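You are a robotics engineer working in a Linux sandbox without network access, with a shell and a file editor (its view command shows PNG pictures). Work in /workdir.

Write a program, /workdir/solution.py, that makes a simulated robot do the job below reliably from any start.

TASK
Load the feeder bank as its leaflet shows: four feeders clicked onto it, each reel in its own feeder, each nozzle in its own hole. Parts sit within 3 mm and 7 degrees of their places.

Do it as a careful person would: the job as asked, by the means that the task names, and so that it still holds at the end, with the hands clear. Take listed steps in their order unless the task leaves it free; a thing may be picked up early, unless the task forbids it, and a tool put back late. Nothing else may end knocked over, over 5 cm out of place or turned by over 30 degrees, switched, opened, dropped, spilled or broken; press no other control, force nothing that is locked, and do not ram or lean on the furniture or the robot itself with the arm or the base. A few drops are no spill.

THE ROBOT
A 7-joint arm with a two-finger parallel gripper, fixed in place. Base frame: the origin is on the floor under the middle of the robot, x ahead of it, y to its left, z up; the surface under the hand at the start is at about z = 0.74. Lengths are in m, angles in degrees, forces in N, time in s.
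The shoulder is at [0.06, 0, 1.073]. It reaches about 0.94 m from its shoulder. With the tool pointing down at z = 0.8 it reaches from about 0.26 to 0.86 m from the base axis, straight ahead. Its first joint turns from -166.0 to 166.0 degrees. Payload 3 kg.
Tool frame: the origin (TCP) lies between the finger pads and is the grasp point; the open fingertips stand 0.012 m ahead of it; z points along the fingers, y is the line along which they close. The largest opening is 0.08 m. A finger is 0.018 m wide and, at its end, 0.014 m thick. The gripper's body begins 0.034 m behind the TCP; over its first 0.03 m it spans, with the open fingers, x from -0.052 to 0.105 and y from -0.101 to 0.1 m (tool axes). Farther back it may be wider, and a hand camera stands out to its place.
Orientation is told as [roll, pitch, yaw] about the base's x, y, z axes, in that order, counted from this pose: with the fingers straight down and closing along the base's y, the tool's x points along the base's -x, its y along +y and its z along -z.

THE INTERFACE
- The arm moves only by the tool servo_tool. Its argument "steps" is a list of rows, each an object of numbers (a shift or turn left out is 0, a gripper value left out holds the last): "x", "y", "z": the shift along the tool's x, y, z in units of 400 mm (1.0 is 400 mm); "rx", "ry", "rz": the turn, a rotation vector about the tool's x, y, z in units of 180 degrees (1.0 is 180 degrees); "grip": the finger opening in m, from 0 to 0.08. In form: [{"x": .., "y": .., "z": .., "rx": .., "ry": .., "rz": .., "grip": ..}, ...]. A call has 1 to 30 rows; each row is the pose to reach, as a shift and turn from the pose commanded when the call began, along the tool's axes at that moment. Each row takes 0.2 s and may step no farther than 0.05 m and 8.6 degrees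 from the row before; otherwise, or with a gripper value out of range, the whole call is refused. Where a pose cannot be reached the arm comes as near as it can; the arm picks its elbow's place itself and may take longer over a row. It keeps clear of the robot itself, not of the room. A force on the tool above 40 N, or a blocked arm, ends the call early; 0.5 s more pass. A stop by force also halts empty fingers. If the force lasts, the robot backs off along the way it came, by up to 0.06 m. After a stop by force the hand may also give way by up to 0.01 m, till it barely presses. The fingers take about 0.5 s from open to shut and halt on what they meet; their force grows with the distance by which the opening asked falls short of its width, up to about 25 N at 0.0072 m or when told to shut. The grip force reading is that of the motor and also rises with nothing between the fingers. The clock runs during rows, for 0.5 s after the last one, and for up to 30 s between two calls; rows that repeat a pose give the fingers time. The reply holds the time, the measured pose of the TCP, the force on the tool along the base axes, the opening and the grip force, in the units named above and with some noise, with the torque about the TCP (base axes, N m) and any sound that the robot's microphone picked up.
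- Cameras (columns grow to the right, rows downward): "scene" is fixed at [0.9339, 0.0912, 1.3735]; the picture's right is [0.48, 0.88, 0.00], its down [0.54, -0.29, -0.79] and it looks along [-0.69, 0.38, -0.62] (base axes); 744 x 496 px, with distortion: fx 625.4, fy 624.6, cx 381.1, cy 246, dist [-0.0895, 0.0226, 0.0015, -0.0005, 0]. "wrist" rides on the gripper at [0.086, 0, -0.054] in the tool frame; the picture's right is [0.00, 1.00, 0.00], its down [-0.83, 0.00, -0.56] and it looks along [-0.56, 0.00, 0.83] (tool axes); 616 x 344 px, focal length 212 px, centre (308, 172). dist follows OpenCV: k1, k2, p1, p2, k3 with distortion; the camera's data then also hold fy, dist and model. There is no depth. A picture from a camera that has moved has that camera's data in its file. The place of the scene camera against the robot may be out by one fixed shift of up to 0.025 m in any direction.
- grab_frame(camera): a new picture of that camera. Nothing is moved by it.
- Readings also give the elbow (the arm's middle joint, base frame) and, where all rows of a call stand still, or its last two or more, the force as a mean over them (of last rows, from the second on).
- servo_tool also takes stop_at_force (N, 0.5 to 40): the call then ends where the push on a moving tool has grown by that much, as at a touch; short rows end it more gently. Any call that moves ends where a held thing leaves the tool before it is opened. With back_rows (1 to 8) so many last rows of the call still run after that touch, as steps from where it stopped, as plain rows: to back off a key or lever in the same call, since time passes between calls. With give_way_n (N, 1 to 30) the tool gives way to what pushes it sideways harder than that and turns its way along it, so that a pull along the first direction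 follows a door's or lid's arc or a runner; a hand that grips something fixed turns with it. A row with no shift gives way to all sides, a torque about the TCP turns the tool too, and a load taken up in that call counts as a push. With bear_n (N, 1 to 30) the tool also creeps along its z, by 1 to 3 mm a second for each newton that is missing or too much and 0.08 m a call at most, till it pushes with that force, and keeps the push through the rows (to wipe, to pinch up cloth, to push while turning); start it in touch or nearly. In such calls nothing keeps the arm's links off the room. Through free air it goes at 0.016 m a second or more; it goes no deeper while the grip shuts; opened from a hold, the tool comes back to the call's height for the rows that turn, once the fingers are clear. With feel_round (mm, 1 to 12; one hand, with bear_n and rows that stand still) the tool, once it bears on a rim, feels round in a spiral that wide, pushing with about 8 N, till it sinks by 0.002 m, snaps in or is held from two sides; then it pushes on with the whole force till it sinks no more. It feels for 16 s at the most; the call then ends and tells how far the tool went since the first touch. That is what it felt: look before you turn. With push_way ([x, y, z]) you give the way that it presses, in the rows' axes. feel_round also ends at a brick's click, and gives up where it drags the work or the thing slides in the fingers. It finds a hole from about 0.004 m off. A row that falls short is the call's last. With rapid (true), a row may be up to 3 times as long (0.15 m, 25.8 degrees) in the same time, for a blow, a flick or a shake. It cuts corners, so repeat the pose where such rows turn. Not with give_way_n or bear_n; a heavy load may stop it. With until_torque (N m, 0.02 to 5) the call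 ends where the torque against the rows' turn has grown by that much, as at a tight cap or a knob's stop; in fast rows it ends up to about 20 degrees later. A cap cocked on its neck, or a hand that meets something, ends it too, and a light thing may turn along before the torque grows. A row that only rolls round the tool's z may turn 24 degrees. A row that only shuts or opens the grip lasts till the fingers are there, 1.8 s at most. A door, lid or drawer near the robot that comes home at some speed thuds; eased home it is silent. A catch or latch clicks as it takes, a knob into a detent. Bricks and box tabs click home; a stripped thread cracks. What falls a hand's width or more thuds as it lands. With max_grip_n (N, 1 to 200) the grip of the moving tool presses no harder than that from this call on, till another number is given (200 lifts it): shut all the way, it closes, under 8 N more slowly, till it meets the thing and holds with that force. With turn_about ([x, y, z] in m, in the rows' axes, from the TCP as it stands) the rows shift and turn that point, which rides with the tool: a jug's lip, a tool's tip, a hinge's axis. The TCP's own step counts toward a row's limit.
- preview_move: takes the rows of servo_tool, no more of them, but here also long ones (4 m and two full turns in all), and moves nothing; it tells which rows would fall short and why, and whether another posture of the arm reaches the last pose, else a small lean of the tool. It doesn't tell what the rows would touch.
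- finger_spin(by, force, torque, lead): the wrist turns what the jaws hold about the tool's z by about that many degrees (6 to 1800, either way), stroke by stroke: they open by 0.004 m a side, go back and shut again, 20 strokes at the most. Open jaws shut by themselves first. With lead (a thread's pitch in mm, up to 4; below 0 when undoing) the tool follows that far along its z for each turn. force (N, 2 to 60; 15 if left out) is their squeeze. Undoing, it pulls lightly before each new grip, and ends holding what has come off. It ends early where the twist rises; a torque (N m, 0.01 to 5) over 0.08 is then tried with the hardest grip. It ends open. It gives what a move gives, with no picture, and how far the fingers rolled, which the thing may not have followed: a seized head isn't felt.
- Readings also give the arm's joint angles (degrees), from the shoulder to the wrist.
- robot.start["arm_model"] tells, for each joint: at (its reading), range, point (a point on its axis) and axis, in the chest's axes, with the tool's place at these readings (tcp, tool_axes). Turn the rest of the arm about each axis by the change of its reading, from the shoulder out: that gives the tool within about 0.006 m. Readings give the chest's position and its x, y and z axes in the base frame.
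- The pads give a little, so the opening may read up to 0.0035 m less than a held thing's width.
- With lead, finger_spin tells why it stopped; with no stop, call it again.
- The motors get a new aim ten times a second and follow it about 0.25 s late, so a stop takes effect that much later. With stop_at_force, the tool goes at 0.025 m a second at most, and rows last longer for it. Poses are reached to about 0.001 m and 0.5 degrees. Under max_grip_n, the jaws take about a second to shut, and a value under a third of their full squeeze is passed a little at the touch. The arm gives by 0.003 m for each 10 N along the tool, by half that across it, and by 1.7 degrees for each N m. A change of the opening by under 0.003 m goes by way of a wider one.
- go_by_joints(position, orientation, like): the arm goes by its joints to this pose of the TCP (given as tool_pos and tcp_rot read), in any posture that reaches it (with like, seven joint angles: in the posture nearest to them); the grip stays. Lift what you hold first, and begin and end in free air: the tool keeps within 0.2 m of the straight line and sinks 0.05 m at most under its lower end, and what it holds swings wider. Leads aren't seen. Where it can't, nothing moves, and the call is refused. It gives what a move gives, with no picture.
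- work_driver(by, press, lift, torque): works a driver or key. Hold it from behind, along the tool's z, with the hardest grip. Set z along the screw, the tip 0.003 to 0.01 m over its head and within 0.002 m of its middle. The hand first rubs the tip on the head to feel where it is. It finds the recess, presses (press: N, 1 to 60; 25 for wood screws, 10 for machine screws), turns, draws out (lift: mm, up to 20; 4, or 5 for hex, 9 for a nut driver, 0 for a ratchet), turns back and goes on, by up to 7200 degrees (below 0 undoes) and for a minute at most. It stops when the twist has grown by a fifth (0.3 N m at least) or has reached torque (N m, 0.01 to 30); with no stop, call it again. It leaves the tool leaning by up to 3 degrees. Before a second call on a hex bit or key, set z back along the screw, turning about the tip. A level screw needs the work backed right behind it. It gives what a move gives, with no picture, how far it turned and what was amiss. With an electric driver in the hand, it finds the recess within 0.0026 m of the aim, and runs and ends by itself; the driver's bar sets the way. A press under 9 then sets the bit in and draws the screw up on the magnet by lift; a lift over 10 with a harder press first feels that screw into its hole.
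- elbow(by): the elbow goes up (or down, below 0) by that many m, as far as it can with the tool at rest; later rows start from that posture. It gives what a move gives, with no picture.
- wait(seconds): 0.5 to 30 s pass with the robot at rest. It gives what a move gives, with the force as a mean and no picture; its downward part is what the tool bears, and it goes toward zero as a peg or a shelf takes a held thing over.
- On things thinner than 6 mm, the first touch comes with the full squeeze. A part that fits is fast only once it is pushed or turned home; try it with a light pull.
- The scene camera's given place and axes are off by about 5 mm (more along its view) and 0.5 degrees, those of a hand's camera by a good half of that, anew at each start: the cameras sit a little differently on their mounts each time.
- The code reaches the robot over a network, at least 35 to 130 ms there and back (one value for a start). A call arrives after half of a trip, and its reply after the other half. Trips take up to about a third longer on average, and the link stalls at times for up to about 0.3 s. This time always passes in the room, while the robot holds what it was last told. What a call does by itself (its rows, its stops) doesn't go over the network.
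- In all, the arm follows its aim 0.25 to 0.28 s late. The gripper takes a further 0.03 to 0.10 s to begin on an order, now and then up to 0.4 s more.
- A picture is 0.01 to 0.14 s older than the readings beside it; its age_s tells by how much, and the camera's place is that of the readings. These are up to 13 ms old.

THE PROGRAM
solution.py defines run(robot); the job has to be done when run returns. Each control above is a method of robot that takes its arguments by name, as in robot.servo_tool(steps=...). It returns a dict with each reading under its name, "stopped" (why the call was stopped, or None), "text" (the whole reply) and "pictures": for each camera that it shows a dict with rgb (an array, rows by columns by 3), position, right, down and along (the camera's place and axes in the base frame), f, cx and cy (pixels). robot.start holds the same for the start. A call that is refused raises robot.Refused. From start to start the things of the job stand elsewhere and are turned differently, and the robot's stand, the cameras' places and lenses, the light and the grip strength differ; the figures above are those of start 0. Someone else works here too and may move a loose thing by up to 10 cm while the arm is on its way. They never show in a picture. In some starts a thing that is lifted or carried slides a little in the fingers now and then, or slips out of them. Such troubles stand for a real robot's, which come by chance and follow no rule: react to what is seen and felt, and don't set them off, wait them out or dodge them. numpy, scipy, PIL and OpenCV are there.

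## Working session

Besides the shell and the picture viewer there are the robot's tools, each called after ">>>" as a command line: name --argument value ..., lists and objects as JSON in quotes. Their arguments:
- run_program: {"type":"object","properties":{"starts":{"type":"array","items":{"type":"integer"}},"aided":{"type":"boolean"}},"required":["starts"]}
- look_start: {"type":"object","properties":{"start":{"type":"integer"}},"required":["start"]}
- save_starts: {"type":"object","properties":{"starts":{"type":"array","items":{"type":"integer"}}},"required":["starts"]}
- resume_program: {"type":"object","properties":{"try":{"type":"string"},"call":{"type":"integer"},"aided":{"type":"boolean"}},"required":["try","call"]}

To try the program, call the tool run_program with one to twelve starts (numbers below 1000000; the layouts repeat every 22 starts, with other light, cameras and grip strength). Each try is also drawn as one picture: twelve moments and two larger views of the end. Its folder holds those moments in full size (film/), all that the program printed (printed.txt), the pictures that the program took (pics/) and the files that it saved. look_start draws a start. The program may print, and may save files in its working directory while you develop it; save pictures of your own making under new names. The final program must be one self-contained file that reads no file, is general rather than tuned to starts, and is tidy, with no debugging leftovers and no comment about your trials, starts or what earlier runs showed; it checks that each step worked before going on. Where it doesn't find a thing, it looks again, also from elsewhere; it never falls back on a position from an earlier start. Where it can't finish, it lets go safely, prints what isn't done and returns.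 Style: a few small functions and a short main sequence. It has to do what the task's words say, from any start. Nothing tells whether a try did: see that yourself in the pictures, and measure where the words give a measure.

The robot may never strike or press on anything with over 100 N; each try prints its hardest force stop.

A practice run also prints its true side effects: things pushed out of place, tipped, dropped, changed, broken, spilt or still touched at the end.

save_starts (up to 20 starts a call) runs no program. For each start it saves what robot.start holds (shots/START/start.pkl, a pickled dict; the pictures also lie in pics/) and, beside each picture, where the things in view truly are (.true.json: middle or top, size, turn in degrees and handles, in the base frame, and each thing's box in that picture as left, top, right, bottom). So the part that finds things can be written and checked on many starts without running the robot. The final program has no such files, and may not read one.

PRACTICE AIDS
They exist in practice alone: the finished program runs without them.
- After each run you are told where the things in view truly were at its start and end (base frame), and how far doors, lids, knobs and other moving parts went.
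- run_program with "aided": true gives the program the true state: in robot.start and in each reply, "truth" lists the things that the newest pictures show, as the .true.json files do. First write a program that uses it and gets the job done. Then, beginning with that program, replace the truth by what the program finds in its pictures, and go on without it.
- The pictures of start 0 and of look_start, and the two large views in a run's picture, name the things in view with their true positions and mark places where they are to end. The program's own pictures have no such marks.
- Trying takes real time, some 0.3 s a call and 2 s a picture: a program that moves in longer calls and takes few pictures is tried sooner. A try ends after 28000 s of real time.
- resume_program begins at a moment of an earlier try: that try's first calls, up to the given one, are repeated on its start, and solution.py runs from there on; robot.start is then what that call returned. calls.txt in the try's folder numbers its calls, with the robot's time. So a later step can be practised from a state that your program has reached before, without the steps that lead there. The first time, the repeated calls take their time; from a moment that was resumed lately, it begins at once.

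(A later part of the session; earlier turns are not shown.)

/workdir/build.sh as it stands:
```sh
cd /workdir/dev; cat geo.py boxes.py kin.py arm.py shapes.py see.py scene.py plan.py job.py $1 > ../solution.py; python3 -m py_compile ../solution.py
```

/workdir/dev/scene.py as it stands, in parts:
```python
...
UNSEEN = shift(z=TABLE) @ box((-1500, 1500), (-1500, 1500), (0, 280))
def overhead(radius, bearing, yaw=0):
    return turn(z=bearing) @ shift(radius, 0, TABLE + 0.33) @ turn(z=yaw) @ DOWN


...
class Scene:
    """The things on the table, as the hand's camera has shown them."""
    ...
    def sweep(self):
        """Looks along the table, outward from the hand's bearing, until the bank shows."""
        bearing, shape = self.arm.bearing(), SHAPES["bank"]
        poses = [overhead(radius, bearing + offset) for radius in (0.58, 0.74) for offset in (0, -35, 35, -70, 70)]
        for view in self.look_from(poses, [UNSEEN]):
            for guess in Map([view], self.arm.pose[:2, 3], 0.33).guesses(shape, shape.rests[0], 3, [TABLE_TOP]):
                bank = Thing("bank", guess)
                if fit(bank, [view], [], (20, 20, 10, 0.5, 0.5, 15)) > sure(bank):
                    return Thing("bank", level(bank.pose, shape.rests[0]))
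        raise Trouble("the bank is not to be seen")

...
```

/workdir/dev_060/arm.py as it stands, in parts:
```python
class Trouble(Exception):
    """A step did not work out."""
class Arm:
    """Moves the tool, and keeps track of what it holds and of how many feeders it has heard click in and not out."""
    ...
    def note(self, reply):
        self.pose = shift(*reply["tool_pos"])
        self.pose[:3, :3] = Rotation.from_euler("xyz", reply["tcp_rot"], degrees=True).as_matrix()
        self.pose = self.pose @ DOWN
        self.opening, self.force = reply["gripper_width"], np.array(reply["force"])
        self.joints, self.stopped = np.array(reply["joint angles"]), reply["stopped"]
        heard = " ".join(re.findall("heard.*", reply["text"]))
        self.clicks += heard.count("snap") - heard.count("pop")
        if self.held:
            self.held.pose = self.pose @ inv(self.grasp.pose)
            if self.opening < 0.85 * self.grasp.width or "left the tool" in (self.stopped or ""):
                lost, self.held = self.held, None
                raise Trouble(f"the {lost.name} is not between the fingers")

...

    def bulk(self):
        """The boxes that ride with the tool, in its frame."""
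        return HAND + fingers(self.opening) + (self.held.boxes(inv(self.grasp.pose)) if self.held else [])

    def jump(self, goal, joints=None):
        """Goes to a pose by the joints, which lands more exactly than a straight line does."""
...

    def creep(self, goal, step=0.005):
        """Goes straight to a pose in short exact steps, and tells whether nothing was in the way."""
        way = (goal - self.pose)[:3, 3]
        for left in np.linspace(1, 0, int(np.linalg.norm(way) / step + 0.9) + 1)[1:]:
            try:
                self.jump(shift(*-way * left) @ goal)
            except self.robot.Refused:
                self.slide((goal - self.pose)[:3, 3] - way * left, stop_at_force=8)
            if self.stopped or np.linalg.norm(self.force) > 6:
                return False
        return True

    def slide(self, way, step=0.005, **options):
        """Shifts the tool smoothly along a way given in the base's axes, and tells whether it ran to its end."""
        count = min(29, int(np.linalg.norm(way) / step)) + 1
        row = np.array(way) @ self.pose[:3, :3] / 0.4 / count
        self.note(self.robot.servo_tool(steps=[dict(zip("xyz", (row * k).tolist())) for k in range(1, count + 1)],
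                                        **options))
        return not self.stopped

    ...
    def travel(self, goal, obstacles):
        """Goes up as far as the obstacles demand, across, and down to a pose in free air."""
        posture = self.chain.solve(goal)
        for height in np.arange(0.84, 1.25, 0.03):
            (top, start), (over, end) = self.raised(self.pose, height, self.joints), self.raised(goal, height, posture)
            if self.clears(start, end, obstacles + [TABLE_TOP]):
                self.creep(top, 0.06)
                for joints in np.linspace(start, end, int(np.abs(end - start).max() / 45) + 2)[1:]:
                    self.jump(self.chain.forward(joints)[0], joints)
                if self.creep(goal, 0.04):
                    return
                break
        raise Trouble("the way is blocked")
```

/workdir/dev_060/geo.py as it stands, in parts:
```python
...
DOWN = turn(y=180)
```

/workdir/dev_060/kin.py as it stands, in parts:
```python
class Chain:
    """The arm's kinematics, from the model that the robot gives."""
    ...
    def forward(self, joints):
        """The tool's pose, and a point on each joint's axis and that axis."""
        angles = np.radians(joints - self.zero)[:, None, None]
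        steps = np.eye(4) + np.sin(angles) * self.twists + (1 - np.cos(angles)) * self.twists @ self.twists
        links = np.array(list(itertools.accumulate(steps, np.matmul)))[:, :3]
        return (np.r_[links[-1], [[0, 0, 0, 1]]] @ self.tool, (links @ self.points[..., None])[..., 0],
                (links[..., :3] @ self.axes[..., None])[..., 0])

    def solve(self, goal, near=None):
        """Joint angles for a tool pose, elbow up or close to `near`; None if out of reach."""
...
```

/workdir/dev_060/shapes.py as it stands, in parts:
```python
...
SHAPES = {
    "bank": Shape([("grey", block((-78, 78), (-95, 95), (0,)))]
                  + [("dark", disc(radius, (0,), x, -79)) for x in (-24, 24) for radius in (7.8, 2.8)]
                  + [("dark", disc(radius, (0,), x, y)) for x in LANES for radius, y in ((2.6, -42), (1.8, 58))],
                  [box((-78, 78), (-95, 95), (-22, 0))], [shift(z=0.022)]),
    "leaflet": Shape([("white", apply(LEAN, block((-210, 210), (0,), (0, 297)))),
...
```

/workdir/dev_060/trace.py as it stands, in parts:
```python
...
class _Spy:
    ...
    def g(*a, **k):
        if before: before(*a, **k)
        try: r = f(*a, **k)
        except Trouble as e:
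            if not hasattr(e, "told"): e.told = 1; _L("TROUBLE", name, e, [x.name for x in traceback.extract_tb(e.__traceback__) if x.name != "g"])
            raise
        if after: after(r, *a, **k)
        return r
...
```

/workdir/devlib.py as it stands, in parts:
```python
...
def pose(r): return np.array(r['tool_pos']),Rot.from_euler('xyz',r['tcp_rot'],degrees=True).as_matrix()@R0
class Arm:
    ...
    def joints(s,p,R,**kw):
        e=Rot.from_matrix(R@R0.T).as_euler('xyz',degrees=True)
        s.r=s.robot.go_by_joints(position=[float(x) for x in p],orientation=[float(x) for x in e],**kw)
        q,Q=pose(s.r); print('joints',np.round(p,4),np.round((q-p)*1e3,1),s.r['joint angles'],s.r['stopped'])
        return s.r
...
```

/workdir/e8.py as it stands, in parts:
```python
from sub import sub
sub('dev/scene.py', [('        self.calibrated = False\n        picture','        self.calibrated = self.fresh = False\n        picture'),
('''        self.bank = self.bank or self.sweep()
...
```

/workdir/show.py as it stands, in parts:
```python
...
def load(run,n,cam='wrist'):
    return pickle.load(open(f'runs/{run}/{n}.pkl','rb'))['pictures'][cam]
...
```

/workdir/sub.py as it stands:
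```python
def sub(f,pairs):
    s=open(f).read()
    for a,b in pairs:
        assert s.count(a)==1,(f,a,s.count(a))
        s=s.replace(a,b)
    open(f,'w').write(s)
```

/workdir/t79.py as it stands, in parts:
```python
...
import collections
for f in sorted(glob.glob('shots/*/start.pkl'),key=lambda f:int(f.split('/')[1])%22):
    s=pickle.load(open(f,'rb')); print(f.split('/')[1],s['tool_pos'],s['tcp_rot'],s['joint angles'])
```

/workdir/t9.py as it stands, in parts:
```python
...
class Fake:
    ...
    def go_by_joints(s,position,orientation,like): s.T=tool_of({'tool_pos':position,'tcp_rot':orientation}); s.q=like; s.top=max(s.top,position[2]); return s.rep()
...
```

```bash
cd /workdir && ls shots/125/pics; grep -h 'MOUNT.*nozzle' runs/0[45]*/log.txt runs/060*/log.txt | awk '{print $8,$9,$10,$11,$13}' | sed 's/g\[.* \([0-9]*\)\]/z\1/' | sort | uniq -c | sort -rn | head; grep -B3 'TROUBLE.*nozzle is not between' runs/0[3456]*/log.txt | grep -v fit | cut -c1-150 | tail -60
```

```text
000_scene.json
000_scene.png
000_scene.true.json
000_wrist.json
000_wrist.png
000_wrist.true.json
     30 w8 z34 1/0
     19 w8 z34 0/0
     14 w8 z36 20/20
     13 w8 z34 2/0
      5 w8 z37 40/40
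      4 w8 z36 19/20
      3 w8 z36 21/20
      3 w8 z36 18/20
      2 w8 z36 17/20
      1 w8 z37 41/40
runs/039_start75/log.txt- 547  682.6 MOUNT green nozzle cost 1.7 w8 g[-2 -2 36] lean 18/20 to [546 -14 752] cpu182
runs/039_start75/log.txt- 563  702.2 INJECTED DROP green nozzle [879 -116 930] ['heard: thud']
runs/039_start75/log.txt: 568  702.2 TROUBLE mount the green nozzle is not between the fingers ['mount', 'bring', 'travel', 'creep', 'jump', 'note']
--
runs/039_start78/log.txt- 448  569.3 MOUNT green nozzle cost 1.1 w8 g[-1 2 36] lean 20/20 to [446 456 751] cpu124
runs/039_start78/log.txt- 462  585.5 INJECTED DROP green nozzle [747 385 870] ['heard: thud']
runs/039_start78/log.txt: 467  585.5 TROUBLE mount the green nozzle is not between the fingers ['mount', 'bring', 'travel', 'creep', 'jump', 'note']
--
runs/039_start83/log.txt-  37   51.2 ASIDE green nozzle cost 2.7 w8 g[0 0 34] lean 1/0 to [501 401 740] cpu48
runs/039_start83/log.txt-  52   96.7 INJECTED DROP green nozzle [394 609 840] []
runs/039_start83/log.txt:  57   96.7 TROUBLE set_aside the green nozzle is not between the fingers ['set_aside', 'put_down', 'bring', 'travel', 'jump'
--
runs/048_start75/log.txt- 558  788.4 MOUNT green nozzle cost 1.7 w8 g[3 -0 36] lean 18/20 to [547 -14 752] cpu492
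runs/048_start75/log.txt- 574  807.5 INJECTED DROP green nozzle [879 -117 930] ['heard: thud']
runs/048_start75/log.txt: 579  807.5 TROUBLE mount the green nozzle is not between the fingers ['mount', 'bring', 'travel', 'creep', 'jump', 'note']
--
runs/048_start77/log.txt- 424  605.1 ASIDE green nozzle cost 2.6 w8 g[0 0 34] lean 0/0 to [515 267 740] cpu355
runs/048_start77/log.txt- 442  654.1 INJECTED DROP green nozzle [530 293 840] []
runs/048_start77/log.txt: 447  654.1 TROUBLE set_aside the green nozzle is not between the fingers ['set_aside', 'put_down', 'bring', 'travel', 'jump'
--
runs/048_start78/log.txt- 452  644.6 MOUNT green nozzle cost 1.1 w8 g[0 -3 36] lean 21/20 to [445 456 751] cpu250
runs/048_start78/log.txt- 467  663.1 INJECTED DROP green nozzle [748 384 869] ['heard: thud']
runs/048_start78/log.txt: 472  663.1 TROUBLE mount the green nozzle is not between the fingers ['mount', 'bring', 'travel', 'creep', 'jump', 'note']
--
runs/048_start81/log.txt- 468  691.2 MOUNT green nozzle cost 0.8 w8 g[0 0 34] lean 1/0 to [74 602 752] cpu275
runs/048_start81/log.txt- 486  711.0 INJECTED DROP green nozzle [298 517 930] ['heard: thud']
runs/048_start81/log.txt: 491  711.0 TROUBLE mount the green nozzle is not between the fingers ['mount', 'bring', 'travel', 'jump', 'note']
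--
runs/048_start83/log.txt-  37   59.0 ASIDE green nozzle cost 2.7 w8 g[0 0 34] lean 1/0 to [501 401 740] cpu90
runs/048_start83/log.txt-  52  104.6 INJECTED DROP green nozzle [395 614 840] []
runs/048_start83/log.txt:  57  104.6 TROUBLE set_aside the green nozzle is not between the fingers ['set_aside', 'put_down', 'bring', 'travel', 'jump'
--
runs/048_start84/log.txt-  37   56.4 ASIDE green nozzle cost 2.6 w8 g[0 0 34] lean 1/0 to [516 266 740] cpu119
runs/048_start84/log.txt-  53  103.2 INJECTED DROP green nozzle [321 750 900] ['heard: thud']
runs/048_start84/log.txt:  58  103.2 TROUBLE set_aside the green nozzle is not between the fingers ['set_aside', 'put_down', 'bring', 'travel', 'creep
--
runs/049_start82/log.txt- 640  959.2 MOUNT green nozzle cost 1.9 w8 g[0 0 34] lean 2/0 to [432 384 752] cpu329
runs/049_start82/log.txt- 657  977.7 INJECTED DROP green nozzle [592 503 867] []
runs/049_start82/log.txt: 662  977.7 TROUBLE mount the green nozzle is not between the fingers ['mount', 'bring', 'travel', 'creep', 'jump', 'note']
--
runs/049_start85/log.txt- 684  949.1 MOUNT green nozzle cost 0.8 w8 g[0 0 34] lean 1/0 to [542 69 752] cpu233
runs/049_start85/log.txt- 700  966.6 INJECTED DROP green nozzle [708 -7 912] ['heard: thud']
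runs/049_start85/log.txt: 705  966.6 TROUBLE mount the green nozzle is not between the fingers ['mount', 'bring', 'travel', 'jump', 'note']
--
runs/060_start147/log.txt- 439  485.1 MOUNT orange nozzle cost 0.9 w8 g[0 0 34] lean 2/0 to [101 564 752] cpu49
runs/060_start147/log.txt: 458  504.9 TROUBLE mount the orange nozzle is not between the fingers ['mount', 'bring', 'travel', 'creep', 'jump', 'note']
```

```bash
cd /workdir && cat shots/125/pics/000_scene.json | tr -d ' \n' | cut -c1-400; echo; ls runs/059_start125/film; cat dev/exp13.py | head -5; cat runs/058_start125/solution.py | sed -n '/^def experiment/,$p'
```

```text
{"position":[0.4617,-0.055,1.3378],"right":[0.8616,0.5076,0.0],"down":[0.2835,-0.4813,-0.8294],"along":[-0.421,0.7146,-0.5586],"f":610.1,"cx":381.1,"cy":246.0,"fy":609.3,"dist":[-0.0895,0.0226,0.0015,-0.0005,0],"model":"radial","age_s":0.073}

00_0s.png
01_0s.png
02_7s.png
03_7s.png
04_7s.png
05_7s.png
06_12s.png
07_12s.png
08_12s.png
09_12s.png
10_12s.png
11_12s.png
def pinch(roll,face,m,d,flip):
    w=(11+d*np.sin(np.radians(m)))/np.cos(np.radians(m))
    g=Grasp(turn(z=face)@turn(x=roll)@shift(-.0055,0,.05)@turn(y=m)@shift(w/2*MM,0,(12-d)*MM)@turn(z=flip)@DOWN,w*MM,m/10-d/2); g.key=(roll,face,m,d); return g
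def run(robot):
    spy,arm,sc,L,T=setup(robot)
def experiment(robot):
    arm = Arm(robot); print(arm.joints, np.round(arm.pose[:3, 3], 3))
    def go(tag, P, like=None):
        k = dict(position=P[:3, 3].tolist(), orientation=Rotation.from_matrix((P @ DOWN)[:3, :3]).as_euler("xyz", degrees=True).tolist())
        if like is not None: k["like"] = list(map(float, like))
        try: arm.note(robot.go_by_joints(**k)); print(tag, "ok", arm.joints); return True
        except robot.Refused as e: print(tag, "refused"); return False
    goal = overhead(.58, heading(arm.pose[:3, 3])); end = arm.chain.solve(goal)
    for share in (0.5, 0.25, 0.1, 0.02, 0):
        q = arm.joints + share * (end - arm.joints)
        if go(f"share {share}", arm.chain.forward(q)[0], q): break
    for k in range(6):
        q = (arm.joints + end) / 2
        if go("half", arm.chain.forward(q)[0], q): break
        arm.slide((goal - arm.pose)[:3, 3] / 4, 0.02); print(" slid", arm.joints, np.round(arm.pose[:3, 3], 3), arm.stopped)
    go("end", goal, end)
```

View /workdir/runs/059_start125/film.png

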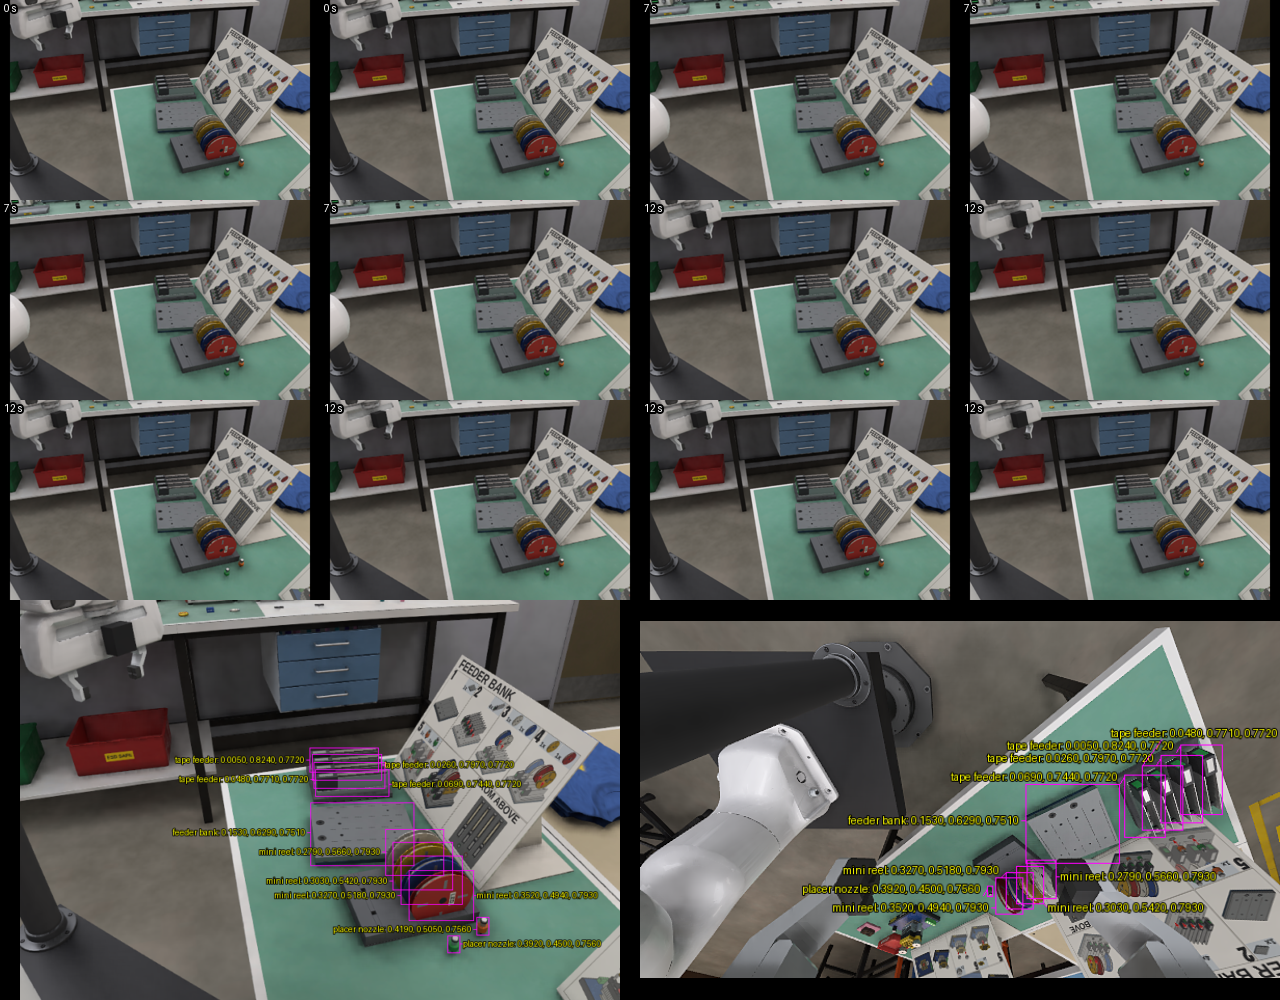

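```bash
cd /workdir && python3 - <<'E'
from sub import sub
sub('dev/arm.py',[('''    def bulk(self):
''','''    def come_forward(self):
        """Draws the hand away from that mast, close beside which the arm refuses to go by its joints."""
        if self.pose[0, 3] < 0.05:
            self.slide([0.1 - self.pose[0, 3], 0, 0.03], 0.02)

    def bulk(self):
''')])
sub('dev/scene.py',[('''        bearing, shape = self.arm.bearing(), SHAPES["bank"]
''','''        self.arm.come_forward()
        bearing, shape = self.arm.bearing(), SHAPES["bank"]
''')])
import glob,pickle,numpy as np
R=[]
for f in glob.glob('shots/*/start.pkl'):
    s=pickle.load(open(f,'rb')); R.append((s['tool_pos'],int(f.split('/')[1]),s['joint angles']))
for f in glob.glob('runs/*/world00[0-4]*.pkl'):
    try:
        s=pickle.load(open(f,'rb'))['start']; R.append((s['tool_pos'],int(f.split('/')[1].split('start')[1]),s['joint angles']))
    except Exception as e: pass
R=sorted({r[1]:r for r in R}.values()); print(len(R))
for r in R[:14]: print(r)
P=np.array([r[0] for r in R]); print(P.min(0),P.max(0))
E
cat > dev/exp15.py <<'E'
def experiment(robot):
    sc = Scene(Arm(robot)); print(sc.arm.joints); print(np.round(sc.sweep().pose[:3, 3], 3), sc.arm.joints)
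E
sh build.sh "trace.py exp15.py"
```

```text
110
([-0.1276, 0.3519, 1.051], 37, [54.5, -47.0, 56.7, 144.4, 40.2, 71.3, 85.3])
([-0.121, 0.362, 1.0919], 125, [54.2, -45.7, 52.3, 139.6, 35.8, 75.6, 86.1])
([-0.0945, 0.4819, 1.089], 18, [60.2, -11.3, 45.3, 124.8, 9.0, 63.5, 100.9])
([-0.0502, 0.372, 1.0725], 13, [89.4, -29.3, 15.9, 146.6, 8.7, 62.1, 99.3])
([-0.0315, 0.4665, 1.0021], 15, [33.3, -17.9, 66.4, 137.1, 20.9, 52.1, 85.5])
([-0.0121, 0.5136, 1.0488], 117, [31.7, -8.4, 64.6, 126.1, 9.0, 57.9, 91.3])
([-0.0051, 0.4786, 0.9985], 39, [38.6, -10.7, 58.5, 136.4, 11.9, 49.9, 89.0])
([-0.0006, 0.3825, 1.0427], 28, [59.5, -33.1, 37.6, 149.0, 22.6, 60.4, 80.8])
([0.0099, 0.4025, 1.0461], 98, [59.1, -28.6, 36.2, 145.9, 19.2, 59.2, 81.7])
([0.0381, 0.5257, 1.078], 59, [74.6, -4.1, 17.4, 122.1, 1.4, 61.8, 91.3])
([0.0435, 0.4948, 1.0112], 134, [67.0, -5.2, 24.7, 133.5, 2.8, 51.2, 89.9])
([0.0468, 0.4074, 1.011], 124, [65.2, -22.1, 26.6, 149.0, 12.4, 51.6, 82.2])
([0.051, 0.3868, 1.0668], 50, [68.3, -30.2, 21.5, 147.2, 12.1, 61.8, 81.3])
([0.078, 0.5221, 1.0367], 128, [85.3, -2.2, 2.7, 126.5, 0.2, 55.7, 87.9])
[-0.1276 -0.3847  0.8835] [0.537  0.5257 1.0928]
```

>>> run_program --starts '[125]'

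```text
start 125: the program crashed; ended at 3 s after 10 calls; force stops 0; side effects: none; picture: runs/061_start125/film.png
truly, at the start (base frame, m): feeder bank middle [0.153, 0.629, 0.751], turned -55.0 degrees; mini reel middle [0.327, 0.518, 0.793], turned -45.0 degrees; mini reel middle [0.279, 0.566, 0.793], turned -45.0 degrees; mini reel middle [0.352, 0.494, 0.793], turned -45.0 degrees; mini reel middle [0.303, 0.542, 0.793], turned -45.0 degrees; placer nozzle middle [0.392, 0.45, 0.756], turned 17.0 degrees; placer nozzle middle [0.419, 0.505, 0.756], turned 105.0 degrees; tape feeder middle [0.005, 0.824, 0.772], turned -51.0 degrees; tape feeder middle [0.026, 0.797, 0.772], turned -51.0 degrees; tape feeder middle [0.048, 0.771, 0.772], turned -51.0 degrees; tape feeder middle [0.069, 0.744, 0.772], turned -51.0 degrees
truly, at the end (base frame, m): feeder bank middle [0.153, 0.629, 0.751], turned -55.0 degrees; mini reel middle [0.327, 0.518, 0.793], turned -45.0 degrees; mini reel middle [0.279, 0.566, 0.793], turned -45.0 degrees; mini reel middle [0.352, 0.494, 0.793], turned -45.0 degrees; mini reel middle [0.303, 0.542, 0.793], turned -45.0 degrees; placer nozzle middle [0.392, 0.45, 0.756], turned 17.0 degrees; placer nozzle middle [0.419, 0.505, 0.756], turned 105.0 degrees; tape feeder middle [0.005, 0.824, 0.772], turned -51.0 degrees; tape feeder middle [0.026, 0.797, 0.772], turned -51.0 degrees; tape feeder middle [0.048, 0.771, 0.772], turned -51.0 degrees; tape feeder middle [0.069, 0.744, 0.772], turned -51.0 degrees
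[ 54.2 -45.7  52.3 139.6  35.8  75.6  86.1]
Traceback (most recent call last):
  File "solution.py", line 1465, in run
    try: (experiment if "experiment" in globals() else _run)(spy)
         ~~~~~~~~~~~~~~~~~~~~~~~~~~~~~~~~~~~~~~~~~~~~~~~~~~~^^^^^
  File "solution.py", line 1468, in experiment
    sc = Scene(Arm(robot)); print(sc.arm.joints); print(np.round(sc.sweep().pose[:3, 3], 3), sc.arm.joints)
                                                                 ~~~~~~~~^^
  File "solution.py", line 764, in sweep
    raise Trouble("the bank is not to be seen")
<run_path>.Trouble: the bank is not to be seen
```

```bash
cd /workdir && cat runs/061_start125/log.txt | cut -c1-200; cat runs/061_start125/calls.txt; cat > dev/exp15.py <<'E'
def experiment(robot):
    arm = Arm(robot); print(arm.joints, np.round(arm.pose[:3, 3], 3))
    def go(tag, P, like=None):
        k = dict(position=P[:3, 3].tolist(), orientation=Rotation.from_matrix((P @ DOWN)[:3, :3]).as_euler("xyz", degrees=True).tolist())
        if like is not None: k["like"] = list(map(float, like))
        try: g = robot.go_by_joints(**k); arm.note(g); print(tag, "ok", arm.joints, g["elbow"], None if like is None else np.round(like)); return True
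        except robot.Refused as e: print(tag, "refused", None if like is None else np.round(like)); return False
    arm.come_forward(); print(arm.joints, np.round(arm.pose[:3, 3], 3), arm.stopped, np.round(arm.chain.forward(arm.joints)[1][[3, 5], :3], 2).tolist())
    go("same", arm.pose, arm.joints)
    q = arm.joints - [20, 0, 0, 0, 0, 0, 0]; go("j1", arm.chain.forward(q)[0], q)
    go("untwist", arm.pose, arm.chain.solve(arm.pose))
    for b in (70, 45, 20, 0):
        G = overhead(.58, b)
        if go(f"b{b}", G, arm.chain.solve(G)) or go(f"b{b} free", G): break
    for b in (20, 45, 70, 80, 90, 100):
        G = overhead(.58, b); go(f"b{b}", G, arm.chain.solve(G))
E
sh build.sh "trace.py exp15.py"
```

```text
   2    2.2 REFUSED go_by_joints it found no way there; nothing moved
   3    2.2 REFUSED go_by_joints it found no way there; nothing moved
   4    2.2 REFUSED go_by_joints it found no way there; nothing moved
   5    2.2 REFUSED go_by_joints it found no way there; nothing moved
   6    2.2 REFUSED go_by_joints it found no way there; nothing moved
   7    2.2 REFUSED go_by_joints it found no way there; nothing moved
   8    2.2 REFUSED go_by_joints it found no way there; nothing moved
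   9    2.2 REFUSED go_by_joints it found no way there; nothing moved
  10    2.2 REFUSED go_by_joints it found no way there; nothing moved
  10    2.2 END cpu1
1 2.2 s servo_tool
```

>>> run_program --starts '[125]' --aided true

```text
start 125: the program ran to its end; ended at 3 s after 18 calls; force stops 0; side effects: none; picture: runs/062_start125/film.png
truly, at the start (base frame, m): feeder bank middle [0.153, 0.629, 0.751], turned -55.0 degrees; mini reel middle [0.327, 0.518, 0.793], turned -45.0 degrees; mini reel middle [0.279, 0.566, 0.793], turned -45.0 degrees; mini reel middle [0.352, 0.494, 0.793], turned -45.0 degrees; mini reel middle [0.303, 0.542, 0.793], turned -45.0 degrees; placer nozzle middle [0.392, 0.45, 0.756], turned 17.0 degrees; placer nozzle middle [0.419, 0.505, 0.756], turned 105.0 degrees; tape feeder middle [0.005, 0.824, 0.772], turned -51.0 degrees; tape feeder middle [0.026, 0.797, 0.772], turned -51.0 degrees; tape feeder middle [0.048, 0.771, 0.772], turned -51.0 degrees; tape feeder middle [0.069, 0.744, 0.772], turned -51.0 degrees
truly, at the end (base frame, m): feeder bank middle [0.153, 0.629, 0.751], turned -55.0 degrees; mini reel middle [0.327, 0.518, 0.793], turned -45.0 degrees; mini reel middle [0.279, 0.566, 0.793], turned -45.0 degrees; mini reel middle [0.352, 0.494, 0.793], turned -45.0 degrees; mini reel middle [0.303, 0.542, 0.793], turned -45.0 degrees; placer nozzle middle [0.392, 0.45, 0.756], turned 17.0 degrees; placer nozzle middle [0.419, 0.505, 0.756], turned 105.0 degrees; tape feeder middle [0.005, 0.824, 0.772], turned -51.0 degrees; tape feeder middle [0.026, 0.797, 0.772], turned -51.0 degrees; tape feeder middle [0.048, 0.771, 0.772], turned -51.0 degrees; tape feeder middle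 [0.069, 0.744, 0.772], turned -51.0 degrees
[ 54.2 -45.7  52.3 139.6  35.8  75.6  86.1] [-0.121  0.362  1.092]
[ 28.5 -71.4  55.9 139.5  52.1  95.9  61.2] [-0.056  0.363  1.1  ] None [[-0.22, -0.08, 1.22], [-0.1, 0.29, 1.31]]
same refused [ 28. -71.  56. 140.  52.  96.  61.]
j1 refused [  8. -71.  56. 140.  52.  96.  61.]
untwist refused [108. -31.  -0. 145.   0.  66. 108.]
b70 refused [ 76.   3.   0. 115.   0.  62.   6.]
b70 free refused None
b45 refused [ 50.  -1.   0. 120.   0.  61.   5.]
b45 free refused None
b20 refused [ 22.  -4.  -0. 123.   0.  61.   2.]
b20 free refused None
b0 refused [  0.  -5.  -0. 124.   0.  60.   0.]
b0 free refused None
b20 refused [ 22.  -4.  -0. 123.   0.  61.   2.]
b45 refused [ 50.  -1.   0. 120.   0.  61.   5.]
b70 refused [ 76.   3.   0. 115.   0.  62.   6.]
b80 refused [ 86.   4.   0. 113.   0.  62.   6.]
b90 refused [ 96.   6.   0. 111.   0.  63.   6.]
b100 refused [106.   8.   0. 109.   0.  63.   6.]
```

```bash
cd /workdir && cat > t80.py <<'E'
from dat import *
s=pickle.load(open('shots/125/start.pkl','rb')); c=Chain(s)
for n,q in dict(A=[54.2,-45.7,52.3,139.6,35.8,75.6,86.1],B=[28.5,-71.4,55.9,139.5,52.1,95.9,61.2],C=[31.1,-58.5,65.6,129.9,51,86.3,75.5],D=[21.1,-64.3,69.5,123.1,57.5,91.7,72.8],E=[7.8,-63,78.1,109.3,60.6,91.4,75.3],F=[12.3,-73.4,57.2,116.9,68.9,112.3,10.6],G=[-8.5,-87,39.2,112.2,83.3,138.4,-8.5],s37=[54.5,-47,56.7,144.4,40.2,71.3,85.3],s28=[59.5,-33.1,37.6,149.0,22.6,60.4,80.8],s18=[60.2,-11.3,45.3,124.8,9.0,63.5,100.9],s13=[89.4,-29.3,15.9,146.6,8.7,62.1,99.3]).items():
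    P,p,a=c.forward(np.array(q)); print(n,'elbow',p[3,:3],'fore0',p[5,:3]-a[4]*.384,'wrist',p[5,:3],'tcp',P[:3,3])
E
python3 t80.py; ls -d runs/*start37 runs/*start28 runs/*start18 runs/*start13 runs/*start98; cat > dev/exp15.py <<'E'
def experiment(robot):
    arm = Arm(robot); print(arm.joints, np.round(arm.pose[:3, 3], 3))
    arm.travel(overhead(.55, 0), [UNSEEN])
    for q in ([0, 0, 0, 70, 0, 110, 0], [0, 0, 0, 70, 0, 110, -90], [0, 0, 0, 70, 0, 110, -180], [0, 0, 0, 70, 0, 155, -180], [-40, 0, 0, 70, 0, 155, -180]):
        q = np.array(q, float); arm.jump(arm.chain.forward(q)[0], q); print(np.round(arm.pose[:3], 2).tolist())
        if q[5] > 120: robot.grab_frame(camera="wrist")
E
sh build.sh "trace.py exp15.py"
```

```text
A elbow [-0.1  -0.12  1.33] fore0 [-0.15 -0.1   1.39] wrist [-0.13  0.27  1.3 ] tcp [-0.12  0.36  1.09]
B elbow [-0.22 -0.08  1.22] fore0 [-0.28 -0.05  1.27] wrist [-0.1   0.29  1.31] tcp [-0.06  0.36  1.1 ]
C elbow [-0.19 -0.07  1.27] fore0 [-0.26 -0.05  1.32] wrist [-0.16  0.32  1.29] tcp [-0.14  0.41  1.09]
D elbow [-0.22 -0.03  1.24] fore0 [-0.29 -0.01  1.28] wrist [-0.18  0.36  1.29] tcp [-0.15  0.44  1.08]
E elbow [-0.22  0.04  1.23] fore0 [-0.29  0.06  1.27] wrist [-0.19  0.43  1.28] tcp [-0.17  0.52  1.07]
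F elbow [-0.24  0.01  1.21] fore0 [-0.31  0.02  1.25] wrist [-0.16  0.35  1.37] tcp [-0.16  0.44  1.17]
G elbow [-0.24  0.1   1.15] fore0 [-0.31  0.13  1.18] wrist [-0.12  0.33  1.45] tcp [-0.13  0.42  1.25]
s37 elbow [-0.11 -0.12  1.32] fore0 [-0.16 -0.1   1.38] wrist [-0.13  0.26  1.26] tcp [-0.13  0.35  1.05]
s28 elbow [-0.04 -0.08  1.37] fore0 [-0.07 -0.03  1.44] wrist [-0.01  0.3   1.25] tcp [-0.    0.38  1.04]
s18 elbow [0.01 0.02 1.39] fore0 [-0.01  0.06  1.47] wrist [-0.08  0.4   1.3 ] tcp [-0.09  0.48  1.09]
s13 elbow [ 0.04 -0.09  1.39] fore0 [ 0.02 -0.05  1.46] wrist [-0.04  0.29  1.28] tcp [-0.05  0.37  1.07]
runs/052_start98ls: cannot access 'runs/*start37': No such file or directory
ls: cannot access 'runs/*start28': No such file or directory
ls: cannot access 'runs/*start18': No such file or directory
ls: cannot access 'runs/*start13': No such file or directory
```

>>> run_program --starts '[147,37]' --aided true

```text
start 147: the program ran to its end; ended at 18 s after 11 calls; force stops 0; side effects: none; picture: runs/063_start147/film.png
truly, at the start (base frame, m): feeder bank middle [0.153, 0.629, 0.751], turned -55.0 degrees; mini reel middle [0.327, 0.518, 0.793], turned -45.0 degrees; mini reel middle [0.279, 0.566, 0.793], turned -45.0 degrees; mini reel middle [0.352, 0.494, 0.793], turned -45.0 degrees; mini reel middle [0.303, 0.542, 0.793], turned -45.0 degrees; placer nozzle middle [0.392, 0.45, 0.756], turned 17.0 degrees; tape feeder middle [0.005, 0.824, 0.772], turned -51.0 degrees; tape feeder middle [0.026, 0.797, 0.772], turned -51.0 degrees; tape feeder middle [0.048, 0.771, 0.772], turned -51.0 degrees; tape feeder middle [0.069, 0.744, 0.772], turned -51.0 degrees; reel stand middle [0.293, 0.508, 0.751],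 turned -45.0 degrees; feeder bank leaflet middle [0.309, 0.807, 0.873], turned -45.0 degrees; feeder stand middle [0.037, 0.784, 0.746], turned -51.0 degrees
truly, at the end (base frame, m): feeder bank middle [0.153, 0.629, 0.751], turned -55.0 degrees; mini reel middle [0.327, 0.518, 0.793], turned -45.0 degrees; mini reel middle [0.279, 0.566, 0.793], turned -45.0 degrees; mini reel middle [0.352, 0.494, 0.793], turned -45.0 degrees; mini reel middle [0.303, 0.542, 0.793], turned -45.0 degrees; tape feeder middle [0.005, 0.824, 0.772], turned -51.0 degrees; tape feeder middle [0.026, 0.797, 0.772], turned -51.0 degrees; tape feeder middle [0.048, 0.771, 0.772], turned -51.0 degrees; tape feeder middle [0.069, 0.744, 0.772], turned -51.0 degrees
[ 77.5  -8.1   3.9 133.8   0.7  54.2  80.9] [0.132 0.48  1.033]
[[-1.0, 0.0, 0.0, 0.56], [0.0, 1.0, 0.0, -0.0], [-0.0, 0.0, -1.0, 1.39]]
[[-0.0, -1.0, -0.0, 0.56], [-1.0, 0.0, -0.0, -0.0], [0.0, 0.0, -1.0, 1.39]]
[[1.0, 0.0, 0.0, 0.56], [0.0, -1.0, -0.0, -0.0], [0.0, 0.0, -1.0, 1.39]]
[[0.71, 0.0, -0.7, 0.39], [0.0, -1.0, -0.0, 0.0], [-0.7, 0.0, -0.71, 1.39]]
[[0.54, -0.64, -0.54, 0.31], [-0.45, -0.77, 0.46, -0.21], [-0.71, -0.01, -0.71, 1.39]]

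start 37: the program crashed; ended at 1 s after 2 calls; force stops 0; side effects: none; picture: runs/063_start37/film.png
truly, at the start (base frame, m): feeder bank middle [0.153, 0.629, 0.751], turned -55.0 degrees; mini reel middle [0.327, 0.518, 0.793], turned -45.0 degrees; mini reel middle [0.279, 0.566, 0.793], turned -45.0 degrees; mini reel middle [0.352, 0.494, 0.793], turned -45.0 degrees; mini reel middle [0.303, 0.542, 0.793], turned -45.0 degrees; placer nozzle middle [0.392, 0.45, 0.756], turned 17.0 degrees; placer nozzle middle [0.419, 0.505, 0.756], turned 105.0 degrees; tape feeder middle [0.005, 0.824, 0.772], turned -51.0 degrees; tape feeder middle [0.026, 0.797, 0.772], turned -51.0 degrees; tape feeder middle [0.048, 0.771, 0.772], turned -51.0 degrees; tape feeder middle [0.069, 0.744, 0.772], turned -51.0 degrees
truly, at the end (base frame, m): feeder bank middle [0.153, 0.629, 0.751], turned -55.0 degrees; mini reel middle [0.327, 0.518, 0.793], turned -45.0 degrees; mini reel middle [0.279, 0.566, 0.793], turned -45.0 degrees; mini reel middle [0.352, 0.494, 0.793], turned -45.0 degrees; mini reel middle [0.303, 0.542, 0.793], turned -45.0 degrees; placer nozzle middle [0.392, 0.45, 0.756], turned 17.0 degrees; placer nozzle middle [0.419, 0.505, 0.756], turned 105.0 degrees; tape feeder middle [0.005, 0.824, 0.772], turned -51.0 degrees; tape feeder middle [0.026, 0.797, 0.772], turned -51.0 degrees; tape feeder middle [0.048, 0.771, 0.772], turned -51.0 degrees; tape feeder middle [0.069, 0.744, 0.772], turned -51.0 degrees
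[ 54.5 -47.   56.7 144.4  40.2  71.3  85.3] [-0.128  0.352  1.051]
Traceback (most recent call last):
  File "solution.py", line 1465, in run
    try: (experiment if "experiment" in globals() else _run)(spy)
         ~~~~~~~~~~~~~~~~~~~~~~~~~~~~~~~~~~~~~~~~~~~~~~~~~~~^^^^^
  File "solution.py", line 1469, in experiment
    arm.travel(overhead(.55, 0), [UNSEEN])
    ~~~~~~~~~~^^^^^^^^^^^^^^^^^^^^^^^^^^^^
  File "solution.py", line 263, in travel
    self.jump(self.chain.forward(joints)[0], joints)
    ~~~~~~~~~^^^^^^^^^^^^^^^^^^^^^^^^^^^^^^^^^^^^^^^
  File "solution.py", line 196, in jump
    self.note(self.robot.go_by_joints(position=goal[:3, 3].tolist(), orientation=angles.tolist(),
              ~~~~~~~~~~~~~~~~~~~~~~~^^^^^^^^^^^^^^^^^^^^^^^^^^^^^^^^^^^^^^^^^^^^^^^^^^^^^^^^^^^^
  File "solution.py", line 1394, in call
    try: g = getattr(s.r, name)(**k)
             ~~~~~~~~~~~~~~~~~~^^^^^
Refused: it found no way there; nothing moved
```

```bash
cd /workdir && ls runs/063_start147/pics; python3 - <<'E'
import cv2,glob,numpy as np
f=sorted(glob.glob('runs/063_start147/pics/*wrist.png'))[-2:]
cv2.imwrite('v.png',np.hstack([cv2.imread(x) for x in f]))
E
```

```text
000_scene.json
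000_scene.png
000_wrist.json
000_wrist.png
011_wrist.json
011_wrist.png
014_wrist.json
014_wrist.png
```

View /workdir/v.png

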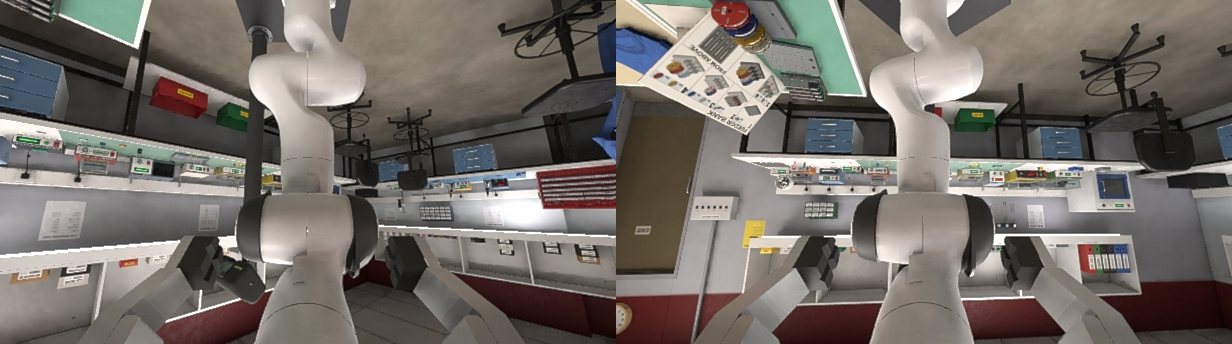

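```bash
cd /workdir && cat > t80.py <<'E'
from dat import *
s=pickle.load(open('shots/125/start.pkl','rb')); c=Chain(s)
def clear(q):
    P,p,a=c.forward(np.array(q,float)); e=p[3,:3]; w=p[5,:3]; f=w-a[4]*.384
    segs=[(p[0,:3],e,.07),(e,f,.07),(f,f+a[4]*.16,.06),(f+a[4]*.18+a[5]*.08,w+a[5]*.07,.035),(w,p[6,:3],.06),(p[6,:3],P[:3,3],.11)]
    out=[]
    for u,v,r in segs:
        X=np.linspace(u,v,20); d=np.hypot(np.hypot(X[:,0]+.175,X[:,1]-.175),np.maximum(X[:,2]-1.6,0))-.025
        d=np.minimum(d,np.linalg.norm(X-[-.16,.2,1.55],axis=1)-.08); out.append(d.min()-r)
    return np.array(out),P[:3,3]
W=[[54.2,-45.7,52.3,139.6,35.8,75.6,86.1],[25,-55,90,110,50,80,85],[30,-25,150,95,0,50,0],[30,-10,150,35,0,50,0],[30,10,0,35,0,50,0],[86,4,0,113,0,62,6]]
for a,b in zip(W,W[1:]):
    for q in np.linspace(a,b,7): print(q.round(),*clear(q))
    print()
E
python3 t80.py
python3 - <<'E'
from sub import sub
sub('dev/arm.py',[('''    def come_forward(self):
        """Draws the hand away from that mast, close beside which the arm refuses to go by its joints."""
        if self.pose[0, 3] < 0.05:
            self.slide([0.1 - self.pose[0, 3], 0, 0.03], 0.02)

''',''),('''    def creep(self, goal''','''    def swing(self, posture):
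        for joints in np.linspace(self.joints, posture, int(np.abs(posture - self.joints).max() / 45) + 2)[1:]:
            self.jump(self.chain.forward(joints)[0], joints)

    def unhook(self):
        """Frees an arm that is parked round the far side of the mast: out to the rear, upright, and round to the front."""
        self.slide([-0.15, 0.1, 0.05], 0.02)
        for posture in ((30, -25, 150, 95, 0, 50, 0), (30, -10, 150, 35, 0, 50, 0), (30, 10, 0, 35, 0, 50, 0)):
            self.swing(np.array(posture))

    def creep(self, goal'''),('''                for joints in np.linspace(start, end, int(np.abs(end - start).max() / 45) + 2)[1:]:
                    self.jump(self.chain.forward(joints)[0], joints)
''','''                self.swing(end)
''')])
sub('dev/scene.py',[('''        self.arm.come_forward()
''',''),('''        raise Trouble("the bank is not to be seen")''','''        if self.arm.pose[0, 3] < -0.03:
            self.arm.unhook()
        raise Trouble("the bank is not to be seen")''')])
E
cat > dev/exp15.py <<'E'
def experiment(robot):
    sc = Scene(Arm(robot)); print(sc.arm.joints); j = sc.arm.jump
    def jump(*a):
        j(*a); print(sc.arm.joints, np.round(sc.arm.pose[:3, 3], 2), sc.arm.force)
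    sc.arm.jump = jump
    for k in range(2):
        try: print(np.round(sc.sweep().pose[:3, 3], 3), sc.arm.joints); break
        except (Trouble, robot.Refused) as e: print(e, sc.arm.joints)
E
sh build.sh "trace.py exp15.py"
```

```text
[ 54. -46.  52. 140.  36.  76.  86.] [ 0.18  0.18  0.04 -0.03  0.03  0.06] [-0.12  0.36  1.09]
[ 49. -47.  59. 135.  38.  76.  86.] [0.17 0.17 0.03 0.01 0.02 0.06] [-0.15  0.38  1.1 ]
[ 44. -49.  65. 130.  41.  77.  86.] [0.16 0.17 0.02 0.04 0.03 0.08] [-0.19  0.39  1.1 ]
[ 40. -50.  71. 125.  43.  78.  86.] [0.15 0.16 0.02 0.07 0.06 0.09] [-0.22  0.4   1.09]
[ 35. -52.  77. 120.  45.  79.  85.] [0.14 0.15 0.03 0.1  0.08 0.11] [-0.26  0.41  1.07]
[ 30. -53.  84. 115.  48.  79.  85.] [0.12 0.13 0.04 0.13 0.11 0.13] [-0.29  0.42  1.05]
[ 25. -55.  90. 110.  50.  80.  85.] [0.11 0.12 0.05 0.15 0.14 0.15] [-0.32  0.42  1.02]

[ 25. -55.  90. 110.  50.  80.  85.] [0.11 0.12 0.05 0.15 0.14 0.15] [-0.32  0.42  1.02]
[ 26. -50. 100. 108.  42.  75.  71.] [0.11 0.12 0.07 0.18 0.16 0.16] [-0.37  0.39  0.98]
[ 27. -45. 110. 105.  33.  70.  57.] [0.11 0.12 0.1  0.2  0.18 0.17] [-0.43  0.34  0.96]
[ 28. -40. 120. 102.  25.  65.  42.] [0.12 0.13 0.12 0.23 0.21 0.2 ] [-0.5   0.27  0.95]
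[ 28. -35. 130. 100.  17.  60.  28.] [0.13 0.13 0.14 0.25 0.25 0.25] [-0.56  0.19  0.96]
[ 29. -30. 140.  98.   8.  55.  14.] [0.14 0.14 0.16 0.28 0.29 0.31] [-0.61  0.09  1.  ]
[ 30. -25. 150.  95.   0.  50.   0.] [0.14 0.15 0.17 0.3  0.33 0.36] [-0.65 -0.03  1.05]

[ 30. -25. 150.  95.   0.  50.   0.] [0.14 0.15 0.17 0.3  0.33 0.36] [-0.65 -0.03  1.05]
[ 30. -22. 150.  85.   0.  50.   0.] [0.14 0.14 0.16 0.29 0.33 0.39] [-0.68 -0.04  1.17]
[ 30. -20. 150.  75.   0.  50.   0.] [0.14 0.14 0.15 0.28 0.32 0.38] [-0.7  -0.06  1.3 ]
[ 30. -18. 150.  65.   0.  50.   0.] [0.14 0.14 0.14 0.26 0.28 0.34] [-0.68 -0.07  1.43]
[ 30. -15. 150.  55.   0.  50.   0.] [0.14 0.14 0.13 0.24 0.24 0.29] [-0.64 -0.07  1.56]
[ 30. -12. 150.  45.   0.  50.   0.] [0.13 0.13 0.11 0.22 0.2  0.26] [-0.57 -0.07  1.68]
[ 30. -10. 150.  35.   0.  50.   0.] [0.13 0.13 0.11 0.21 0.18 0.23] [-0.49 -0.07  1.78]

[ 30. -10. 150.  35.   0.  50.   0.] [0.13 0.13 0.11 0.21 0.18 0.23] [-0.49 -0.07  1.78]
[ 30.  -7. 125.  35.   0.  50.   0.] [0.11 0.11 0.06 0.13 0.09 0.14] [-0.41  0.14  1.82]
[ 30.  -3. 100.  35.   0.  50.   0.] [0.11 0.11 0.04 0.05 0.06 0.11] [-0.26  0.31  1.85]
[30.  0. 75. 35.  0. 50.  0.] [0.13 0.13 0.08 0.04 0.12 0.16] [-0.05  0.42  1.86]
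[30.  3. 50. 35.  0. 50.  0.] [0.17 0.17 0.14 0.08 0.21 0.26] [0.17 0.45 1.84]
[30.  7. 25. 35.  0. 50.  0.] [0.2  0.18 0.19 0.16 0.32 0.37] [0.39 0.4  1.81]
[30. 10.  0. 35.  0. 50.  0.] [0.2  0.2  0.21 0.24 0.4  0.47] [0.55 0.28 1.77]

[30. 10.  0. 35.  0. 50.  0.] [0.2  0.2  0.21 0.24 0.4  0.47] [0.55 0.28 1.77]
[39.  9.  0. 48.  0. 52.  1.] [0.2  0.19 0.2  0.24 0.41 0.48] [0.55 0.4  1.67]
[49.  8.  0. 61.  0. 54.  2.] [0.2  0.18 0.19 0.22 0.4  0.47] [0.51 0.51 1.55]
[58.  7.  0. 74.  0. 56.  3.] [0.2  0.16 0.17 0.21 0.38 0.45] [0.43 0.59 1.43]
[67.  6.  0. 87.  0. 58.  4.] [0.18 0.14 0.15 0.18 0.36 0.43] [0.32 0.63 1.3 ]
[ 77.   5.   0. 100.   0.  60.   5.] [0.16 0.13 0.14 0.16 0.34 0.41] [0.21 0.62 1.18]
[ 86.   4.   0. 113.   0.  62.   6.] [0.15 0.11 0.12 0.15 0.32 0.35] [0.1  0.57 1.08]
```

```bash
cd /workdir && sed -i 's/(30, -25, 150, 95, 0, 50, 0), (30, -10, 150, 35, 0, 50, 0), (30, 10, 0, 35, 0, 50, 0)/(30, -20, 150, 75, 0, 50, 0), (30, 15, 150, 35, 0, 50, 0), (30, 15, 0, 35, 0, 50, 0)/' dev/arm.py && sed -i 's/\[30,-25,150,95,0,50,0\],\[30,-10,150,35,0,50,0\],\[30,10,0,35,0,50,0\]/[30,-20,150,75,0,50,0],[30,15,150,35,0,50,0],[30,15,0,35,0,50,0]/' t80.py && python3 t80.py | sed -n '9,32p' && sh build.sh "trace.py exp15.py"
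```

```text
[ 25. -55.  90. 110.  50.  80.  85.] [0.11 0.12 0.05 0.15 0.14 0.15] [-0.32  0.42  1.02]
[ 26. -49. 100. 104.  42.  75.  71.] [0.11 0.12 0.08 0.18 0.17 0.17] [-0.4   0.39  1.  ]
[ 27. -43. 110.  98.  33.  70.  57.] [0.11 0.12 0.11 0.21 0.2  0.21] [-0.48  0.33  1.01]
[ 28. -38. 120.  92.  25.  65.  42.] [0.12 0.12 0.13 0.23 0.24 0.26] [-0.57  0.25  1.04]
[ 28. -32. 130.  87.  17.  60.  28.] [0.12 0.13 0.14 0.26 0.28 0.31] [-0.64  0.16  1.1 ]
[ 29. -26. 140.  81.   8.  55.  14.] [0.13 0.13 0.15 0.27 0.3  0.36] [-0.68  0.05  1.18]
[ 30. -20. 150.  75.   0.  50.   0.] [0.14 0.14 0.15 0.28 0.32 0.38] [-0.7  -0.06  1.3 ]

[ 30. -20. 150.  75.   0.  50.   0.] [0.14 0.14 0.15 0.28 0.32 0.38] [-0.7  -0.06  1.3 ]
[ 30. -14. 150.  68.   0.  50.   0.] [0.13 0.13 0.13 0.24 0.25 0.32] [-0.67 -0.05  1.44]
[ 30.  -8. 150.  62.   0.  50.   0.] [0.13 0.13 0.1  0.2  0.19 0.25] [-0.61 -0.04  1.57]
[ 30.  -2. 150.  55.   0.  50.   0.] [0.13 0.13 0.07 0.18 0.15 0.2 ] [-0.54 -0.01  1.69]
[ 30.   3. 150.  48.   0.  50.   0.] [0.14 0.14 0.07 0.16 0.12 0.16] [-0.44  0.02  1.79]
[ 30.   9. 150.  42.   0.  50.   0.] [0.15 0.15 0.09 0.16 0.12 0.15] [-0.32  0.06  1.87]
[ 30.  15. 150.  35.   0.  50.   0.] [0.15 0.15 0.12 0.19 0.15 0.18] [-0.19  0.11  1.93]

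[ 30.  15. 150.  35.   0.  50.   0.] [0.15 0.15 0.12 0.19 0.15 0.18] [-0.19  0.11  1.93]
[ 30.  15. 125.  35.   0.  50.   0.] [0.15 0.15 0.11 0.13 0.13 0.15] [-0.15  0.29  1.89]
[ 30.  15. 100.  35.   0.  50.   0.] [0.16 0.16 0.13 0.1  0.16 0.18] [-0.04  0.43  1.85]
[30. 15. 75. 35.  0. 50.  0.] [0.18 0.18 0.16 0.12 0.23 0.26] [0.12 0.52 1.8 ]
[30. 15. 50. 35.  0. 50.  0.] [0.2  0.21 0.2  0.16 0.31 0.35] [0.3  0.52 1.76]
[30. 15. 25. 35.  0. 50.  0.] [0.2  0.21 0.22 0.22 0.38 0.44] [0.47 0.45 1.73]
[30. 15.  0. 35.  0. 50.  0.] [0.2  0.22 0.23 0.28 0.44 0.51] [0.6  0.31 1.72]
```

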